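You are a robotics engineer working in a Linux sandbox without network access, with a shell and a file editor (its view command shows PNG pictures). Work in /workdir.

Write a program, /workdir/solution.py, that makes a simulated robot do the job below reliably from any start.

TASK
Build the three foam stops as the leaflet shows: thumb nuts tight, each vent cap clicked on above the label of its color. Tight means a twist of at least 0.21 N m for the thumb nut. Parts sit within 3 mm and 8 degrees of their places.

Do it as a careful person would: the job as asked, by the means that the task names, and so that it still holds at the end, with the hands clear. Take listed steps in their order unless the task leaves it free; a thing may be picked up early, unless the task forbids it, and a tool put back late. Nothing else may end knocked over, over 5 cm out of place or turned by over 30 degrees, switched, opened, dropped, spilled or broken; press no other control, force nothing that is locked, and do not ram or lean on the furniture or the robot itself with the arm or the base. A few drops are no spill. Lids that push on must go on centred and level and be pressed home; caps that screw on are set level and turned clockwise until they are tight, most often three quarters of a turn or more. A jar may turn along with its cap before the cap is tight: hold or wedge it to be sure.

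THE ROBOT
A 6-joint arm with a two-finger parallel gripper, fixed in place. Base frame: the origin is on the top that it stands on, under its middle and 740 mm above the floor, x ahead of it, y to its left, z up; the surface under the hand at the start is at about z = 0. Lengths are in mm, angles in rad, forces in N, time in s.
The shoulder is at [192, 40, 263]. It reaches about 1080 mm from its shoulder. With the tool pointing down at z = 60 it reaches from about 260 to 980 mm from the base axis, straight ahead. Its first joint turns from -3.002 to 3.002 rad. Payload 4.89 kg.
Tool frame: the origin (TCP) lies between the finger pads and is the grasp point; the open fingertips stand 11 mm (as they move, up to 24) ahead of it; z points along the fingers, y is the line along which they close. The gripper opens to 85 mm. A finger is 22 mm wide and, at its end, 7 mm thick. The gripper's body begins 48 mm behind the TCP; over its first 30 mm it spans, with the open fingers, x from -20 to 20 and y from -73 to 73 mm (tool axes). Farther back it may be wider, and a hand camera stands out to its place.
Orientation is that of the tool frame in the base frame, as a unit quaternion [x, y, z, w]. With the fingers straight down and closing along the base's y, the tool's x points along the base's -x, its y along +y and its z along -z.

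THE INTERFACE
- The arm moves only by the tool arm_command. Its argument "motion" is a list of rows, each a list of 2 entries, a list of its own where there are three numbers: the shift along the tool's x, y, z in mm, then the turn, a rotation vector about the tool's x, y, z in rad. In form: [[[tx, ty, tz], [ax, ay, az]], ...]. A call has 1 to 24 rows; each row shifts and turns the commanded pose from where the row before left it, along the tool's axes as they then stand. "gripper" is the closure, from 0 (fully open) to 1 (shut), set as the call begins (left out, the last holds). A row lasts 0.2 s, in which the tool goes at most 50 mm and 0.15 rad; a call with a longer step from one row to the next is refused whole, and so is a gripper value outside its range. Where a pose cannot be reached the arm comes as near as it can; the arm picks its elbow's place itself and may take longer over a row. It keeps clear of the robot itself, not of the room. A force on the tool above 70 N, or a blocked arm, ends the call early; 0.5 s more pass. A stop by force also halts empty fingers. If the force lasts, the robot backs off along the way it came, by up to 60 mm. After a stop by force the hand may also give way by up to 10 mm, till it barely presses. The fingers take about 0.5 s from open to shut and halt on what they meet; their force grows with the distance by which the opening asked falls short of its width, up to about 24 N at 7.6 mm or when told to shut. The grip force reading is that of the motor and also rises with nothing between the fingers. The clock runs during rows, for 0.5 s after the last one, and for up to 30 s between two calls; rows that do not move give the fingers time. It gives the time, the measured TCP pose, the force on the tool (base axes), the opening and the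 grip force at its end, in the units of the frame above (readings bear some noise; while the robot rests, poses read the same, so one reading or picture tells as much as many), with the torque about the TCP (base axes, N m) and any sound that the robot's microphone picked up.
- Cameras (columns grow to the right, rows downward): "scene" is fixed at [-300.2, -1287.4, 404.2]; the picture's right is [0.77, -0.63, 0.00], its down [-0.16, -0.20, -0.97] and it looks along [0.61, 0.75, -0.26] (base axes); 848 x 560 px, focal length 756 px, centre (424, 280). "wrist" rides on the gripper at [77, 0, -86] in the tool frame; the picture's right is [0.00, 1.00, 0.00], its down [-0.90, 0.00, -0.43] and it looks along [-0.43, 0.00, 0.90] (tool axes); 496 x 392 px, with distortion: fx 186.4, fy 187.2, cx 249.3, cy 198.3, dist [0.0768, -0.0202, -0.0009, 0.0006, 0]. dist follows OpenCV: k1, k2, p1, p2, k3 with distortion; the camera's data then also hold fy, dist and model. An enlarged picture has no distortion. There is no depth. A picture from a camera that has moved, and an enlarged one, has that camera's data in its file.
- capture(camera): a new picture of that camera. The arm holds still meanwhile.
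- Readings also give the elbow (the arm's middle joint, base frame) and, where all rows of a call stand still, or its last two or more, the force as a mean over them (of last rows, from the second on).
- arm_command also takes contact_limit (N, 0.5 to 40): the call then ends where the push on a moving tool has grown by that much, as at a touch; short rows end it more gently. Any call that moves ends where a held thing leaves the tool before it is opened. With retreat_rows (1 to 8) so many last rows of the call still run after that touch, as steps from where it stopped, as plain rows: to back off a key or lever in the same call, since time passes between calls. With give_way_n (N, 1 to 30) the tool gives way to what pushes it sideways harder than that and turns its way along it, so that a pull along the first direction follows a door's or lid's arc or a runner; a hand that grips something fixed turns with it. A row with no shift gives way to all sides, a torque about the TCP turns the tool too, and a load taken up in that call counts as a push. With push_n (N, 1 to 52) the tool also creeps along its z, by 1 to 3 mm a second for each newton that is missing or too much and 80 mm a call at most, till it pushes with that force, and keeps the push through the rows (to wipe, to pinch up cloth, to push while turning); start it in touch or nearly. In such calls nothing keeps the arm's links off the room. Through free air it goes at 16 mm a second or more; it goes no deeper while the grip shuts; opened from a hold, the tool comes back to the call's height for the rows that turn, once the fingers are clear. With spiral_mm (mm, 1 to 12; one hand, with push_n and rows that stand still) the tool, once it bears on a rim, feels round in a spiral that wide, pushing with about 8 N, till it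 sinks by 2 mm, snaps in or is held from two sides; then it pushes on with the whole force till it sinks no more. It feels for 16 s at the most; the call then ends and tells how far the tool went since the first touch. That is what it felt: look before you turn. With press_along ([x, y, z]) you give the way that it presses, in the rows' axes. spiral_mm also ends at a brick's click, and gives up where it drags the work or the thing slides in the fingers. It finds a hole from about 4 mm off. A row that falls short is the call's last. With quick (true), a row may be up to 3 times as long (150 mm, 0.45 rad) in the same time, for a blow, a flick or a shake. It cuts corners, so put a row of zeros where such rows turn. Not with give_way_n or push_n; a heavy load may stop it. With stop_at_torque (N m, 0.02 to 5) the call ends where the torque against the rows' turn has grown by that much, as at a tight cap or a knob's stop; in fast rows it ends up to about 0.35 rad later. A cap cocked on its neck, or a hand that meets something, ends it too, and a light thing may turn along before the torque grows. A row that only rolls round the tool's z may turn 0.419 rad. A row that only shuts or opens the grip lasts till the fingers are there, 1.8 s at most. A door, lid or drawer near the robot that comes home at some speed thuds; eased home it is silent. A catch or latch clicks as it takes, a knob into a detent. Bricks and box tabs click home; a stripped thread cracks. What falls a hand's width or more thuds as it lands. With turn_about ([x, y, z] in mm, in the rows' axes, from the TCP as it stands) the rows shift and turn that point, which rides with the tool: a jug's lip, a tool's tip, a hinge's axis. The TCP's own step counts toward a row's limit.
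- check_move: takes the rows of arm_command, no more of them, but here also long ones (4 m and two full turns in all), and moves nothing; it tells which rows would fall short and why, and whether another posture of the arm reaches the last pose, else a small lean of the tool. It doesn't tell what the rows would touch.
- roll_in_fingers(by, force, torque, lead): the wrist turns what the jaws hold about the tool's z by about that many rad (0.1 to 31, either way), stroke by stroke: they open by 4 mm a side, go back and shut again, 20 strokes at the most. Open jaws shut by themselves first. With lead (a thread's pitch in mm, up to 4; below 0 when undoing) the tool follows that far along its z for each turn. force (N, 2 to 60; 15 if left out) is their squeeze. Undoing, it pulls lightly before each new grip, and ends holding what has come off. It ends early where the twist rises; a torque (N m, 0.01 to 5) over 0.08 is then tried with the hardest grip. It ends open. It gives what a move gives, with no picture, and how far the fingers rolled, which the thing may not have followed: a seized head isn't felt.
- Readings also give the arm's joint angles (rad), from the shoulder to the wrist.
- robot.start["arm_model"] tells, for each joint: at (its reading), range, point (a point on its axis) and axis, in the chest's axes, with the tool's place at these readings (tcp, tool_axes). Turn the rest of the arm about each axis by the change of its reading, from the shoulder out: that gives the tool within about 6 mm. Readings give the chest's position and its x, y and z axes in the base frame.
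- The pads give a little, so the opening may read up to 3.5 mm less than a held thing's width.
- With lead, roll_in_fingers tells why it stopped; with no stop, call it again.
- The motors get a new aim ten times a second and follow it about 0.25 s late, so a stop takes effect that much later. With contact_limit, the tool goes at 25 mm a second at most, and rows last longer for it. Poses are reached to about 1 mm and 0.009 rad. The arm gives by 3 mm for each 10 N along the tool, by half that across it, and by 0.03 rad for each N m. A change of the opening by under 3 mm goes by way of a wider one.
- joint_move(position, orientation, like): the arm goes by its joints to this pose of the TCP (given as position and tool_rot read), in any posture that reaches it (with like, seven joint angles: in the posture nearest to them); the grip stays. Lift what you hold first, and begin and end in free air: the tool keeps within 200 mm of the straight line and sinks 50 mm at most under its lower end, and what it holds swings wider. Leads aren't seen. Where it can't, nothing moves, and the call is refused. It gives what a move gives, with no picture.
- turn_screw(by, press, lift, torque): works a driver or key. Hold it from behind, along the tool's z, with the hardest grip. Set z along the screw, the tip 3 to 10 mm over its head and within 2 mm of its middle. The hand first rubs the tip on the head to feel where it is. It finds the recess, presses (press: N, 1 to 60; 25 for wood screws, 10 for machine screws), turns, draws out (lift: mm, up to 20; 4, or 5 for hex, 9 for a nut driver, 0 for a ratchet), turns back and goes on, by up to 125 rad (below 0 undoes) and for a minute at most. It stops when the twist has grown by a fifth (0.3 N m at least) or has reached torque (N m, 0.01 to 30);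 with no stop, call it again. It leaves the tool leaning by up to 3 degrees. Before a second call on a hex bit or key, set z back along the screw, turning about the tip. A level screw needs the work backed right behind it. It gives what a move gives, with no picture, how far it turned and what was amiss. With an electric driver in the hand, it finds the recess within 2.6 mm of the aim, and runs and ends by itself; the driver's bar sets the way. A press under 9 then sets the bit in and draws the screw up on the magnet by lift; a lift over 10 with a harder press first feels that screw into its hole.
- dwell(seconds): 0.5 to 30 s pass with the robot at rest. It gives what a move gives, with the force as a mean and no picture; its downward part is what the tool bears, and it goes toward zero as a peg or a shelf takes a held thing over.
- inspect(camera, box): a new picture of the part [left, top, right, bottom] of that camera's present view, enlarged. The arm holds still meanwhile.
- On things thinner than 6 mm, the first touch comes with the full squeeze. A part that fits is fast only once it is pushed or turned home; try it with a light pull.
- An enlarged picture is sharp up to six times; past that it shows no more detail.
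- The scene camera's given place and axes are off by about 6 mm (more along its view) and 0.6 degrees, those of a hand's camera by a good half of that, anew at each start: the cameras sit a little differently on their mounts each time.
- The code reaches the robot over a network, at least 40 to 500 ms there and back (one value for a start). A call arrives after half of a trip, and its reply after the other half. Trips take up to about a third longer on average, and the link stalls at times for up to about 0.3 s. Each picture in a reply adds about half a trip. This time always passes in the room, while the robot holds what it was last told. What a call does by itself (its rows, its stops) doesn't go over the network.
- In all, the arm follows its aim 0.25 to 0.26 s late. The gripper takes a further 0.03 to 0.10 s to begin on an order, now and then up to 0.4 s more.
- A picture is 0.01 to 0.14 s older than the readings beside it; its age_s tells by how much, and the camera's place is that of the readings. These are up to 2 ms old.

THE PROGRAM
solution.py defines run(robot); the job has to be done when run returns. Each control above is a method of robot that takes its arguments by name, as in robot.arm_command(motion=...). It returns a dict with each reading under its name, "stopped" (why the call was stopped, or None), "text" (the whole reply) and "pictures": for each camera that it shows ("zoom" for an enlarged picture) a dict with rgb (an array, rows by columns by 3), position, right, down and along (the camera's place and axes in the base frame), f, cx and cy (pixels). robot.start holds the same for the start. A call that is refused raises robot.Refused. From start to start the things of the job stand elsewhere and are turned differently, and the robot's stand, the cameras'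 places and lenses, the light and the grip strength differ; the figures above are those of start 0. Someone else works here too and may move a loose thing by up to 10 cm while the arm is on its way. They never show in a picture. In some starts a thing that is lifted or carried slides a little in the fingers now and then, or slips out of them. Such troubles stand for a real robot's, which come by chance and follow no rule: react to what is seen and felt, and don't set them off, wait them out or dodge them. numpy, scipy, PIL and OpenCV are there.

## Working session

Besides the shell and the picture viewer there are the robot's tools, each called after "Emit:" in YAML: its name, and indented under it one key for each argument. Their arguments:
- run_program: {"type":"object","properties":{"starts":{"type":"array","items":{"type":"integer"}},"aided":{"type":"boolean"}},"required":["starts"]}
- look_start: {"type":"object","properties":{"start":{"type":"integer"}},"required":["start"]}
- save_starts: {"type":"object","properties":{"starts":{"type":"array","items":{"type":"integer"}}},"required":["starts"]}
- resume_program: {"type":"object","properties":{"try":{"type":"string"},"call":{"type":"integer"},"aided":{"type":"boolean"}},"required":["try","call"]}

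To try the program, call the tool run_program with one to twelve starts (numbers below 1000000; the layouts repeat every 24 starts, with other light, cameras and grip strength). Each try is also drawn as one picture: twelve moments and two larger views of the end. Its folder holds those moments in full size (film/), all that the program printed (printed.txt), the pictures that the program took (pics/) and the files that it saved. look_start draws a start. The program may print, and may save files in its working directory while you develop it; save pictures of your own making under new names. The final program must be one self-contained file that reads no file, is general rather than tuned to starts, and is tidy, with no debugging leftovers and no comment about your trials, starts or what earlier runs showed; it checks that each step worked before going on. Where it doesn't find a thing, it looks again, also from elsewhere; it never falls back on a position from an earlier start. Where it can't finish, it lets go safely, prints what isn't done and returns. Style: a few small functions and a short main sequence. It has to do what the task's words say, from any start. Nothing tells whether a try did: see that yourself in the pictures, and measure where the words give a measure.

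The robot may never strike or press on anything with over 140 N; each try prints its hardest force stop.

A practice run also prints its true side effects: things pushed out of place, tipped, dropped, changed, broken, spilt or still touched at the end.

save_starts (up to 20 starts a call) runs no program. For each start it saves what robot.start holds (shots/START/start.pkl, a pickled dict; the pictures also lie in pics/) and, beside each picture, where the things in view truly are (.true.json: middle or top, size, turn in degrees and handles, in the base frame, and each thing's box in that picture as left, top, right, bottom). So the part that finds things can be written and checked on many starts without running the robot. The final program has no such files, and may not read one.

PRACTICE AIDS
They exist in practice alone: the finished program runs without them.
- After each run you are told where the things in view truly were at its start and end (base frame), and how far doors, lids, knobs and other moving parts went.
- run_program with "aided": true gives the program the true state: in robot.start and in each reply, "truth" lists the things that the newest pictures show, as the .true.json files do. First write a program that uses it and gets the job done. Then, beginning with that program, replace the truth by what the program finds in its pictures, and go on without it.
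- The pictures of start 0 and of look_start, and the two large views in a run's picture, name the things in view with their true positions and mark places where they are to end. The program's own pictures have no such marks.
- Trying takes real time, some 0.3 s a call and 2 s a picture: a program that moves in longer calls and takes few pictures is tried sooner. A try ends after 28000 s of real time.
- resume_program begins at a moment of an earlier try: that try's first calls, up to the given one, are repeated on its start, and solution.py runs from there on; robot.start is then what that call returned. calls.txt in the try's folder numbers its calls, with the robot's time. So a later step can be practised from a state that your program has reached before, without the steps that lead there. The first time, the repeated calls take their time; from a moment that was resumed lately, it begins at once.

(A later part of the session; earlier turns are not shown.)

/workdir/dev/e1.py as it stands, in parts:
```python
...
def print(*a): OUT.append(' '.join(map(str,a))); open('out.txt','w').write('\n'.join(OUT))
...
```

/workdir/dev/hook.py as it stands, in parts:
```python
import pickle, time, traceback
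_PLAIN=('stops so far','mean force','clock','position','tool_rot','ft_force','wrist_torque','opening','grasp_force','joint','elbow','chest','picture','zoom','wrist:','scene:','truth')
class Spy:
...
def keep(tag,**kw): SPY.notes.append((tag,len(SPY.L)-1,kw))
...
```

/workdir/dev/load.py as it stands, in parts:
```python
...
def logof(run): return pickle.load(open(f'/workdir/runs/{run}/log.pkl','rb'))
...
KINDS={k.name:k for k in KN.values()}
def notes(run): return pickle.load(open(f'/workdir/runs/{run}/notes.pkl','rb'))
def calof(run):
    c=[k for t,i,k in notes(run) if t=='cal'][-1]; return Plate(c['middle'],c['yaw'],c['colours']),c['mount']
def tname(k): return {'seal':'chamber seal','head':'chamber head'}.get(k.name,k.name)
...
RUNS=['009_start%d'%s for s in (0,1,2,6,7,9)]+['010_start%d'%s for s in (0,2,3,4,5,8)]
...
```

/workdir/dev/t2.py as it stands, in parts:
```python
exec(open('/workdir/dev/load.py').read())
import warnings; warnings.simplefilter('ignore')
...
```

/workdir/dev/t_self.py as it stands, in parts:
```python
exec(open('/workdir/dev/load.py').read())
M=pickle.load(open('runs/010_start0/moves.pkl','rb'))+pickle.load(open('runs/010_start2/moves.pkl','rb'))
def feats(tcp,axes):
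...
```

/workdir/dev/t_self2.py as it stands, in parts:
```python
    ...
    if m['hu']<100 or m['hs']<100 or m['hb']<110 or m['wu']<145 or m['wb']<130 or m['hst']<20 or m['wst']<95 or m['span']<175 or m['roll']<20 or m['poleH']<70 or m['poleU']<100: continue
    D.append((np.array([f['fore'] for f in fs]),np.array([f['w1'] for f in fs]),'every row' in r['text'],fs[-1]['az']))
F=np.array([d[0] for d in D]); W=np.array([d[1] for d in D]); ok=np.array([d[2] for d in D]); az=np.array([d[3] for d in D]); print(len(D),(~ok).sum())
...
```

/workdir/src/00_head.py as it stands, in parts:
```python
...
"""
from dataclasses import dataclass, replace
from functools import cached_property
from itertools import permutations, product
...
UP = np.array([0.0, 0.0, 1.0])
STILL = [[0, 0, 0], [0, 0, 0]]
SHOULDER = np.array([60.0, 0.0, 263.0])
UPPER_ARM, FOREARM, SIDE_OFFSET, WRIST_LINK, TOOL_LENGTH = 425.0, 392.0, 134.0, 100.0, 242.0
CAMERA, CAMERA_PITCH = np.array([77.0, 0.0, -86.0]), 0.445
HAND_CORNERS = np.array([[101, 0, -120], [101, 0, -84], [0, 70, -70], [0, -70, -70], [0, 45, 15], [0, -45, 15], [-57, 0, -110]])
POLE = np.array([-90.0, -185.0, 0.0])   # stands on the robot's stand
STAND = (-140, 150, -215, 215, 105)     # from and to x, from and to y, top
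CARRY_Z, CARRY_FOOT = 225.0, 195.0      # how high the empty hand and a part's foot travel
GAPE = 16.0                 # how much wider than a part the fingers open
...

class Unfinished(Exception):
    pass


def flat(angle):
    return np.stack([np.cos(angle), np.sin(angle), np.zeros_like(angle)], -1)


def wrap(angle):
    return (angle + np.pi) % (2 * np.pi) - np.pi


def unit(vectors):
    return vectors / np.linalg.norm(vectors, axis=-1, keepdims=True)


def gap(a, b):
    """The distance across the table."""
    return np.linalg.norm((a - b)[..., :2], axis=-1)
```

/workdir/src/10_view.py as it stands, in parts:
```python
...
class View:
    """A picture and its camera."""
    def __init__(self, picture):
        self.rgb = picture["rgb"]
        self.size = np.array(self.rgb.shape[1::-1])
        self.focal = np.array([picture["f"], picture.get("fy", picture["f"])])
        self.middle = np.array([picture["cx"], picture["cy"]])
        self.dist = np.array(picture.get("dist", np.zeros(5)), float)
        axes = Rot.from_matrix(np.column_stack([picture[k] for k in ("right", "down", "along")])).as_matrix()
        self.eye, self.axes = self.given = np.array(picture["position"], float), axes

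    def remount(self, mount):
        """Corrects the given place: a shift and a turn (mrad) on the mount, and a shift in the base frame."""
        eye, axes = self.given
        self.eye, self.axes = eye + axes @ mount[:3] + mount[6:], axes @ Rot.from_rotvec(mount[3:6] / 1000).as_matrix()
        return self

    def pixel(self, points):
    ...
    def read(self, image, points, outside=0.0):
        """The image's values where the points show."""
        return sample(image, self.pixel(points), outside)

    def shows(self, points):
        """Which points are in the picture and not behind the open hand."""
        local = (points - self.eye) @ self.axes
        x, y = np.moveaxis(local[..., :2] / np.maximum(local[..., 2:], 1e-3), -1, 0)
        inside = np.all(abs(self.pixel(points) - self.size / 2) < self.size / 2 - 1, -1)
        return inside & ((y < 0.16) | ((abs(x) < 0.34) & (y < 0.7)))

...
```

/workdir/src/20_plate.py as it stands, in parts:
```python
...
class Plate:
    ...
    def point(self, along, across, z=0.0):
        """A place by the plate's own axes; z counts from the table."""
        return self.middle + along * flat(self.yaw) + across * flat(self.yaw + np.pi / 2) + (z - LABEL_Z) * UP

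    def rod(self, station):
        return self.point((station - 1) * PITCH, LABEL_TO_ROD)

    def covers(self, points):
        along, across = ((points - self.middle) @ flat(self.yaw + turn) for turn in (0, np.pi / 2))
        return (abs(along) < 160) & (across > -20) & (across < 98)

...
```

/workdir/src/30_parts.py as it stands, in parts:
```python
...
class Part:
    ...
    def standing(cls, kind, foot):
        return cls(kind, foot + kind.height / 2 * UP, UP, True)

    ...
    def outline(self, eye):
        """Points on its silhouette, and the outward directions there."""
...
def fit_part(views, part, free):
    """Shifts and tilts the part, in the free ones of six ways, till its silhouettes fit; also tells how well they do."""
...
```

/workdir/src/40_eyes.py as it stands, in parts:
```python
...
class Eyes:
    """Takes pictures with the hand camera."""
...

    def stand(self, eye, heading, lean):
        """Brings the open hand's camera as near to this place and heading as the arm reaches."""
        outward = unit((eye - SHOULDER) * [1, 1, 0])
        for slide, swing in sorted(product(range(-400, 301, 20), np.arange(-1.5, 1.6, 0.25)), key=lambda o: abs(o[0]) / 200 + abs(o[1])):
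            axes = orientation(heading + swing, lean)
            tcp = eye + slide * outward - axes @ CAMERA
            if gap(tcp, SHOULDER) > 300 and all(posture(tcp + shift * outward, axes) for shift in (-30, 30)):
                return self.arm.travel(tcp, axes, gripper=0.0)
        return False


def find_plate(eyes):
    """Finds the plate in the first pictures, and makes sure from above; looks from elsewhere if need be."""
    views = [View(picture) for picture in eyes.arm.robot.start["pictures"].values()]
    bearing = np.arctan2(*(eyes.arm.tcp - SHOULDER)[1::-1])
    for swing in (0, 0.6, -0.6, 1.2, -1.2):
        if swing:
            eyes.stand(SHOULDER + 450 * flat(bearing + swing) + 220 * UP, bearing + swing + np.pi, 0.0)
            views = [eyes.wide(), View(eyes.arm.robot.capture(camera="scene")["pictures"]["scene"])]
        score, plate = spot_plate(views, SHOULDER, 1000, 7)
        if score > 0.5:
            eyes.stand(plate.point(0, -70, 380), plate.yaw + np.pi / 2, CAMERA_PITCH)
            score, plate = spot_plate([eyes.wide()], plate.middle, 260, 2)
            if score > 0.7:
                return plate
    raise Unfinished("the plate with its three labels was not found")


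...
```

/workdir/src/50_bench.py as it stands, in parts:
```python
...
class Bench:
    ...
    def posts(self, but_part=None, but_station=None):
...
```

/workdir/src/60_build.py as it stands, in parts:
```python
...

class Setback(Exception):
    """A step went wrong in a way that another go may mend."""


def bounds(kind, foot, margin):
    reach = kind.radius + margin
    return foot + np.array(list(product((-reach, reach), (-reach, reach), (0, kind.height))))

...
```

```bash
cd /workdir && python - <<'EOF'
p='src/00_head.py'; s=open(p).read()
s=s.replace('''HAND_CORNERS = np.array([[101, 0, -120], [101, 0, -84], [0, 70, -70], [0, -70, -70], [0, 45, 15], [0, -45, 15], [-57, 0, -110]])
POLE = np.array([-90.0, -185.0, 0.0])   # stands on the robot's stand
STAND = (-140, 150, -215, 215, 105)     # from and to x, from and to y, top
''','''STAND = (-140, 150, -215, 215, 105)     # the robot's own: from and to x, from and to y, top
POLE = np.array([-70.0, -155.0, 0.0])   # on that stand
''')
s=s.replace('''class Unfinished(Exception):
    pass
''','''class Setback(Exception):
    """A step went wrong in a way that another go may mend."""


class Unfinished(Exception):
    """The job can't be finished."""
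''')
open(p,'w').write(s)
EOF
cat > src/05_arm.py <<'EOF'


# ---------------------------------------------------------------- the arm

def orientation(heading, lean):
    upright = np.column_stack([flat(heading), flat(heading - np.pi / 2), -UP])
    return upright @ Rot.from_rotvec([0, lean, 0]).as_matrix()


def heading_and_lean(axes):
    return np.arctan2(axes[0, 1], -axes[1, 1]), np.arctan2(axes[2, 0], -axes[2, 2])


def turn_between(axes, other):
    return Rot.from_matrix(axes.T @ other).as_rotvec()


def closure(opening):
    return float(np.clip(1 - opening / 85, 0, 1))


def finger_reach(opening):
    """How far the fingertips stand ahead of the TCP."""
    return 24 - 54 * (1 - np.sqrt(1 - (max(opening / 2 - 5, 0) / 57) ** 2))


@cache
def hand_points(opening, spacing=12):
    """Points all over the fingers, their links, the palm, the camera and the box opposite, in the tool's frame."""
    pad, tip = opening / 2, finger_reach(opening)
    boxes = [(-11, 11, pad, pad + 7, tip - 22, tip), (-12, 12, pad, pad + 14, tip - 42, tip - 24),
             (-15, 15, pad, max(pad + 32, 50), tip - 70, tip - 44), (-20, 20, 0, 70, -110, -62),
             (-20, 20, 0, 25, -60, -48), (65, 101, 0, 15, -120, -84), (-57, -34, 0, 25, -130, -92)]
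    half = np.array([point for box in boxes for point in product(
        *[np.linspace(a, b, int((b - a) / spacing) + 2) for a, b in zip(box[::2], box[1::2])])])
    return np.vstack([half, half * [1, -1, 1]])


def wrist_and_azimuth(tcp, axes):
    """The wrist's place from the shoulder, and the way that the arm points."""
    wrist = tcp - TOOL_LENGTH * axes[:, 2] - SHOULDER
    return wrist, np.arctan2(wrist[1], wrist[0]) - np.arcsin(SIDE_OFFSET / max(gap(wrist, 0), SIDE_OFFSET))


def posture(tcp, axes):
    """The wrist's roll and balls (x, y, z, radius) round the arm's links; None if the robot can't take the pose."""
    wrist, azimuth = wrist_and_azimuth(tcp, axes)
    side = flat(azimuth + np.pi / 2)
    link = unit(np.cross(axes[:, 2], side))
    roll = np.arctan2(np.cross(axes[:, 0], link) @ axes[:, 2], -link @ axes[:, 0])
    knuckle = wrist - WRIST_LINK * link - SIDE_OFFSET * side
    span = np.linalg.norm(knuckle)
    if gap(wrist, 0) < SIDE_OFFSET + 50 or not 175 < span < UPPER_ARM + FOREARM - 2 or abs(roll) > 2.88 or azimuth < -2:
        return None
    along = (span ** 2 + UPPER_ARM ** 2 - FOREARM ** 2) / (2 * span)
    elbow = (along * knuckle + np.sqrt(UPPER_ARM ** 2 - along ** 2) * np.cross(knuckle, side)) / span
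    links = np.array([(-160 * UP, 0 * UP), (0 * UP, 190 * side), (138 * side, elbow + 138 * side), (elbow, knuckle),
                      (knuckle, knuckle + 40 * side), (knuckle + 130 * side, wrist), (wrist, wrist + 115 * axes[:, 2])])
    lines = SHOULDER + np.linspace(links[:, 0], links[:, 1], 12, axis=1)
    body, moving = lines[:3].reshape(-1, 3), lines[2:].reshape(-1, 3)
    if (gap(moving, POLE).min() < 78 or cdist(moving[-24:], body).min() < 145
            or cdist(tcp + hand_points(85, 99) @ axes.T, body).min() < 100):
        return None
    return roll, np.column_stack([moving, np.repeat([58, 48, 58, 50, 42], 12)])


def clearance(points, radii, posts):
    """The least room between these balls and upright posts (x, y, radius, top)."""
    across = cdist(points[:, :2], posts[:, :2]) - posts[:, 2]
    above = points[:, 2:] - posts[:, 3]
    distance = np.maximum(np.maximum(across, above), 0.7 * (across + above))
    return (distance.min(1, initial=100) - radii).min()


def route(start, goal, height, detour):
    """Poses that lead up to the height, round the base, and straight down; with a detour, at an easy distance."""
    stops = []
    for tcp, axes in (start, goal):
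        (wrist, azimuth), (heading, lean) = wrist_and_azimuth(tcp, axes), heading_and_lean(axes)
        stops.append([np.arctan2(wrist[1], wrist[0]), gap(wrist, 0), max(tcp[2], height),
                      azimuth + np.pi + wrap(heading - azimuth - np.pi), lean])
    if detour:
        stops[1:1] = [[bearing, np.clip(radius, 450, 700), *rest] for bearing, radius, *rest in stops]
    poses = []
    for here, there in zip(stops, stops[1:]):
        sweep = np.abs(np.subtract(here, there)) @ [max(here[1], there[1]) / 60, 1 / 60, 1 / 60, 5, 5]
        for bearing, radius, z, heading, lean in np.linspace(here, there, int(sweep) + 2):
            axes = orientation(heading, lean)
            poses.append(((SHOULDER + radius * flat(bearing) + TOOL_LENGTH * axes[:, 2]) * [1, 1, 0] + z * UP, axes))
    return poses + [goal]


class Arm:
    """Moves the tool. Rows count from the commanded pose, so this keeps an estimate of it: the aim."""

    def __init__(self, robot):
        self.robot = robot
        self.tall = np.zeros((0, 4))    # the posts that routes must keep clear of
        self.snapped = False
        self.note(robot.start, fresh=True)

    def note(self, reply, fresh=False):
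        """Takes in a reply; tells whether the call ran to its end."""
        self.reply, self.opening = reply, reply["opening"]
        self.tcp, self.axes = np.array(reply["position"]), Rot.from_quat(reply["tool_rot"]).as_matrix()
        self.snapped |= any(line.startswith("heard") and "snap" in line for line in reply["text"].splitlines())
        stop = reply["stopped"] or ("out of reach" in reply["text"] and "a pose was out of reach")
        if fresh or stop:
            self.aim, self.aim_axes, self.doubt = self.tcp, self.axes, 1.0
        trust = self.doubt / (self.doubt + 1)
        self.aim, self.doubt = self.aim + trust * (self.tcp - self.aim), trust
        self.aim_axes = self.aim_axes @ Rot.from_rotvec(0.25 * turn_between(self.aim_axes, self.axes)).as_matrix()
        if stop and "asked" not in stop:
            raise Setback(stop.split(";")[0])
        return not stop

    def follow(self, poses, **options):
        """Goes through the poses; tells whether it got to the last one without a touch."""
        rows, tcp, axes = [], self.aim, self.aim_axes
        for goal, goal_axes in poses:
            turn = turn_between(axes, goal_axes)
            count = int(max(np.linalg.norm(goal - tcp) / 48, np.linalg.norm(turn) / 0.145)) + 1
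            shift, turn = (goal - tcp) / count, turn / count
            for _ in range(count):
                row = [(axes.T @ shift).tolist(), turn.tolist()]
                tcp, axes = tcp + shift, axes @ Rot.from_rotvec(turn).as_matrix()
                rows.append((row, tcp, axes))
        for first in range(0, len(rows), 24):
            batch = rows[first:first + 24]
            self.doubt += 0.03 + (np.linalg.norm(batch[-1][1] - self.aim) / 150) ** 2
            self.aim, self.aim_axes = batch[-1][1:]
            if not self.note(self.robot.arm_command(motion=[row[0] for row in batch], **options)):
                return False
        return True

    def line(self, goal, axes=None, **options):
        return self.follow([(goal, self.aim_axes if axes is None else axes)], **options)

    def fits(self, tcp, axes):
        """Whether the robot can take this pose, clear of all tall things, also with a part in the hand."""
        links = posture(tcp, axes)
        hand = tcp + np.vstack([hand_points(85, 99) @ axes.T, (CARRY_FOOT - CARRY_Z) * UP])
        return bool(links) and min(clearance(hand, 10, self.tall), clearance(links[1][:, :3], links[1][:, 3], self.tall)) > 0

    def travel(self, goal, axes, height=CARRY_Z, **options):
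        """Takes the first of a few routes that fits, or the one that fits best."""
        best = (np.inf, None)
        for rise, detour in product((0, 70), (False, True)):
            poses = route((self.aim, self.aim_axes), (goal, axes), height + rise, detour)
            best = min(best, (sum(not self.fits(*pose) for pose in poses[:-1]), poses), key=lambda pair: pair[0])
            if best[0] == 0:
                break
        self.follow(best[1], **options)

    def settle(self, goal, axes):
        """Corrects the pose till it reads close to the goal; tells whether nothing was in the way."""
        for _ in range(3):
            if gap(self.tcp, goal) > 0.5 or abs(self.tcp[2] - goal[2]) > 1:
                self.doubt += 0.3
                if not self.line(goal, axes, contact_limit=8):
                    return False
        return True

    def grip(self, opening):
        self.note(self.robot.arm_command(motion=[STILL], gripper=closure(opening)))

    def push(self, force, **options):
        """Presses straight down with this force."""
        down = (self.axes.T @ -UP).tolist()
        self.note(self.robot.arm_command(motion=[STILL] * 4, push_n=force, press_along=down, **options), fresh=True)

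    def roll(self, angle, step=0.4, lead=0.0, **options):
        """Turns about the tool's z, going along it by the lead for each turn; tells whether it got to the end."""
        count = int(abs(angle) / step) + 1
        row = [[0, 0, lead * angle / count / (2 * np.pi)], [0, 0, angle / count]]
        return self.note(self.robot.arm_command(motion=[row] * count, **options), fresh=True)
EOF
sed -i 's/^from functools import cached_property/from functools import cache, cached_property/' src/00_head.py
python - <<'EOF'
exec(open('/workdir/dev/load.py').read())
M=pickle.load(open('runs/010_start0/moves.pkl','rb'))+pickle.load(open('runs/010_start2/moves.pkl','rb'))
import collections,re; C=collections.Counter(); t0=time.time()
for a,A,b,B,r in M:
    w=turn_between(A,B); ok=all(posture(a+(b-a)*t,A@Rot.from_rotvec(w*t).as_matrix()) for t in np.linspace(0,1,15))
    C[ok,'every row' in r['text']]+=1
print(C,(time.time()-t0)/780/15)
S=collections.Counter()
for run in RUNS+['007_start0','006_start0']:
    try: L=logof(run)
    except Exception: continue
    for n,k,r in L:
        if r.get('stopped'): S[n+': '+re.sub(r'\d+','N',r['stopped'])[:110]]+=1
        for l in r['text'].splitlines():
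            if 'push_n' in k and not l.startswith(('clock','position','tool_rot','ft_f','wrist_t','open','grasp','joint','elbow','chest','mean','stops so','truth')): S['PUSH '+re.sub(r'[\d.]+','N',l)[:150]+' / '+str(r['stopped'])[:20]]+=1
for k,v in S.most_common(): print(v,k)
EOF
```

```text
Counter({(True, True): 544, (False, False): 187, (False, True): 49}) 0.0008477572498158513Traceback (most recent call last):
  File "<stdin>", line 12, in <module>
ValueError: too many values to unpack (expected 3)
```

```bash
cd /workdir && python - <<'EOF'
exec(open('/workdir/dev/load.py').read())
import collections,re
S=collections.Counter()
for run in RUNS:
    L=logof(run)
    for n,k,r in L:
        if r.get('stopped'): S[n+': '+re.sub(r'\d+','N',r['stopped'])[:110]]+=1
        for l in r['text'].splitlines():
            if 'push_n' in k and not l.startswith(('clock','position','tool_rot','ft_f','wrist_t','open','grasp','joint','elbow','chest','mean','stops so','truth')): S['PUSH '+re.sub(r'[\d.]+','N',l)[:170]+' / '+str(r['stopped'])[:20]]+=1
            if l.startswith('heard'): S[l]+=1
for k,v in S.most_common(): print(v,k)
EOF
```

```text
66 heard: thud
45 arm_command: stopped in row N: the force on the tool changed by as much as was asked; the commanded pose now lies on the ro
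17 heard: snap
8 PUSH heard: snap / None
6 roll_in_fingers: the twist at the wrist rose to the torque asked for
5 arm_command: stopped in row N: the held thing left the tool; the commanded pose is now the measured one
4 arm_command: stopped in row N: it sank and bears again, or is held from two sides; the commanded pose is now the measured o
4 PUSH stopped in row N: it sank and bears again, or is held from two sides; the commanded pose is now the measured one / stopped in row 4: it
4 heard: thud, thud
2 PUSH the tool went since the first touch: [-N, N, -N] / stopped in row 4: it
2 PUSH heard: snap / stopped in row 4: it
2 arm_command: stopped in row N: the force on the tool passed its limit at N N (the readings are from after the stop); the co
2 arm_command: stopped in row N: the torque grew by the amount asked; the commanded pose is now the measured one
1 PUSH the tool went since the first touch: [N, N, -N] / stopped in row 4: it
1 roll_in_fingers: the force on the tool passed its limit at N N (the readings are from after the stop); the commanded pose is no
1 PUSH the tool went since the first touch: [N, -N, -N] / stopped in row 4: it
```

```bash
cd /workdir && python - <<'EOF'
p='src/05_arm.py'; s=open(p).read()
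s=s.replace('''    def note(self, reply, fresh=False):
        """Takes in a reply; tells whether the call ran to its end."""''','''    def note(self, reply, fresh=False, feeling=False):
        """Takes in a reply; tells whether the call ran to its end. Only a call that feels its way may end early."""''')
s=s.replace('''        stop = reply["stopped"] or ("out of reach" in reply["text"] and "a pose was out of reach")
''','''        stop = "a pose was out of reach" if "out of reach" in reply["text"] else reply["stopped"]
''')
s=s.replace('''        if stop and "asked" not in stop:''','''        if stop and (not feeling or any(words in stop for words in ("left the tool", "its limit", "out of reach"))):''')
s=s.replace('''            if not self.note(self.robot.arm_command(motion=[row[0] for row in batch], **options)):
''','''            reply = self.robot.arm_command(motion=[row[0] for row in batch], **options)
            if not self.note(reply, feeling="contact_limit" in options):
''')
s=s.replace('''press_along=down, **options), fresh=True)''','''press_along=down, **options), True, True)''')
s=s.replace('''[row] * count, **options), fresh=True)''','''[row] * count, **options), True, "stop_at_torque" in options)''')
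open(p,'w').write(s)
p='src/40_eyes.py'; s=open(p).read()
a=s.index('    def stand('); b=s.index('def find_plate')
s=s[:a]+'''    def stand(self, eye, heading, lean):
        """Brings the open hand's camera as near to this place and heading as the arm reaches; tells whether it could."""
        outward = unit((eye - SHOULDER) * [1, 1, 0])
        changes = product(range(-400, 301, 25), np.arange(-1.5, 1.6, 0.25))
        for slide, swing in sorted(changes, key=lambda change: abs(change[0]) / 200 + abs(change[1])):
            axes = orientation(heading + swing, lean)
            tcp = eye + slide * outward - axes @ CAMERA
            if gap(tcp, SHOULDER) > 300 and all(self.arm.fits(tcp + shift * outward, axes) for shift in (-25, 25)):
                with suppress(Setback):
                    self.arm.travel(tcp, axes, gripper=0.0)
                    return True
                break
        return False


'''+s[b:]
open(p,'w').write(s)
EOF
sed -i 's/^from dataclasses import/from contextlib import suppress\nfrom dataclasses import/' src/00_head.py
cat > dev/t_tour.py <<'EOF'
exec(open('/workdir/dev/load.py').read())
L=logof('009_start0')
class Fake(Arm):
    def travel(s,g,a,**k): s.tcp,s.axes=g,a
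class R: start=L[0][2]
eyes=Eyes(Fake(R))
plates=[calof(r)[0] for r in RUNS if r not in('009_start0','009_start1','009_start2','010_start5','010_start8')]
al,ac=np.mgrid[-460:461:40,-200:401:40]; al=al.reshape(-1,1); ac=ac.reshape(-1,1)
def sight(plate,st):
    along,across,z,h,lean=st; g=plate.point(al,ac,20); keep=(gap(g,SHOULDER)<1080)&(gap(g,SHOULDER)>170)&~plate.covers(g)
    if not eyes.stand(plate.point(along,across,z),plate.yaw+h,lean): return np.zeros(keep.sum(),bool)
    v=View(eyes.lens); v.given=eyes.arm.tcp+eyes.arm.axes@CAMERA, eyes.arm.axes@eyes.held; v.remount(np.zeros(9)); g=g[keep]
    ok=np.all([v.shows(g+d) for d in ([25,0,50],[-25,0,50],[0,25,-20],[0,-25,-20])],0)&(np.linalg.norm(g-v.eye,axis=1)<720)
    for lf in np.linspace(-120,200,5):  # the leaflet
        p=plate.point(lf,380,100); d=unit(g-v.eye); t=((p-v.eye)*d).sum(1); ok&=~((np.linalg.norm(p-v.eye-t[:,None]*d,axis=1)<80)&(t<np.linalg.norm(g-v.eye,axis=1)))
    return ok
base=[(0, -120, 380, 1.6, 0.45), (260, -140, 430, 1.9, 0.45), (280, 150, 430, 1.4, 0.0),(220, 310, 430, -1.7, 0.45), (0, 190, 380, -2.6, 0.2), (-220, 310, 430, -1.4, 0.45),(-280, 150, 430, 1.7, 0.0), (-260, -140, 430, 1.2, 0.45)]
S=lambda st:np.concatenate([sight(p,st) for p in plates])
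cnt=sum(S(st).astype(int) for st in base); print('base',np.bincount(cnt)/len(cnt)*100)
rng=np.random.default_rng(0)
C=[(int(rng.integers(-20,21)*20),int(rng.integers(-8,16)*20),430,round(rng.uniform(-3.1,3.1),1),rng.choice([0,0.2,0.45])) for _ in range(260)]
SS=np.array([S(c) for c in C])
for k in range(4):
    i=(SS@(0.35**cnt)).argmax(); cnt=cnt+SS[i]; print(C[i],np.bincount(cnt)[:6]/len(cnt)*100)
EOF
timeout 550 python dev/t_tour.py
```

```text
base [14.6  8.7 13.2 22.9 15.4 13.   6.5  4.3  1.4]
(240, 120, 430, 0.3, np.float64(0.45)) [ 9.9  9.6 14.3 17.8 16.6 16.4]
(-320, 180, 430, -2.6, np.float64(0.0)) [ 6.6  9.2 10.9 18.  16.9 15.3]
(400, -100, 430, -1.4, np.float64(0.0)) [ 6.3  5.2 10.9 15.3 13.7 16.3]
(-400, 300, 430, 2.1, np.float64(0.0)) [ 6.3  1.8  9.9 10.7 16.9 16.7]
```

```bash
cd /workdir && cat > dev/t_seat.py <<'EOF'
exec(open('/workdir/dev/load.py').read())
import collections
R=collections.defaultdict(list); H=collections.defaultdict(list); T={}; TH={}
def tile(v,p):
    c=v.pixel(p.middle); k=p.kind
    h=(max(k.radius,k.height/2)*1.6)*v.focal[0]/np.linalg.norm(v.eye-p.middle); S=100
    M=np.array([[S/h,0,S-c[0]*S/h],[0,S/h,S-c[1]*S/h]]); im=cv2.warpAffine(v.rgb,M,(2*S,2*S),flags=cv2.INTER_CUBIC)
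    pts,out=p.outline(v.eye)
    for q in (v.pixel(pts)-0.5)@M[:,:2].T+M[:,2]: cv2.circle(im,tuple(int(round(x)) for x in q),1,(255,0,255),-1)
    return im
for run in RUNS[:6]:
    L=logof(run); plate,mount=calof(run); N=notes(run)
    for j,(t,i,k) in enumerate(N):
        if t!='put': continue
        kind=KINDS[k['kind']]; v=View(L[N[j-1][1]][2]['pictures']['zoom']).remount(mount); p0=Part.standing(kind,plate.rod(k['station'])+kind.seat*UP)
        p,q=fit_part([v],p0,np.array([0,0,1,0,0,0])); n=kind.name.split()[-1]
        R[n].append((p.middle[2]-p0.middle[2],q)); T[n]=tile(v,p)
        c=N[j-2][2]; held=[x for tt,_,x in N[:j] if tt=='pick'][-1]['held']; r=L[N[j-2][1]][2]; v=View(r['pictures']['zoom']).remount(mount)
        p0=Part.standing(kind,c['tcp']+c['axes']@held); p,q=fit_part([v],p0,np.array([1,1,0,0,0,0])); TH[n]=tile(v,p)
        tr=[np.array(x['centre']) for x in r['truth'] if x['name']==tname(kind) and np.linalg.norm(x['centre']-p0.middle)<20]
        if tr: H[n].append((gap(p0.middle,tr[0]),gap(p.middle,tr[0]),q))
np.set_printoptions(precision=2)
for n,a in R.items(): a=np.array(a); h=np.array(H[n]); print(n,len(a),'dz',np.sort(a[:,0])[[0,1,len(a)//2,-2,-1]],'q',np.sort(a[:,1])[[0,1,len(a)//2]],'| hand: before',h[:,0].mean().round(1),h[:,0].max().round(1),'after',h[:,1].mean().round(1),h[:,1].max().round(1),'q',np.sort(h[:,2])[[0,len(h)//2]])
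cv2.imwrite('/tmp/m.png',np.vstack([np.hstack(list(TH.values())),np.hstack(list(T.values()))])[...,::-1])
EOF
python dev/t_seat.py
```

```text
seal 17 dz [-5.38 -0.89  0.58  1.72  2.67] q [0.43 0.45 0.77] | hand: before 0.6 2.2 after 0.6 1.1 q [0.72 0.83]
float 18 dz [-8.26 -7.9  -1.98  2.06  3.37] q [0.43 0.45 0.62] | hand: before 1.0 1.9 after 1.3 2.3 q [0.57 0.63]
tube 14 dz [-5.   -1.22 -0.23  0.84 11.13] q [0.23 0.24 0.43] | hand: before 0.6 1.6 after 1.0 2.0 q [0.51 0.64]
head 17 dz [-31.24 -16.29  -0.76   0.59   1.2 ] q [0.3  0.3  0.57] | hand: before 0.9 1.8 after 0.9 1.9 q [0.44 0.62]
nut 18 dz [-0.89 -0.83  0.31  3.68  4.29] q [0.51 0.53 0.76] | hand: before 0.9 1.6 after 0.9 1.6 q [0.56 0.71]
cap 17 dz [-1.02 -0.46  0.43  1.31  2.49] q [0.56 0.57 0.8 ] | hand: before 0.7 1.4 after 2.6 6.6 q [0.18 0.41]
```

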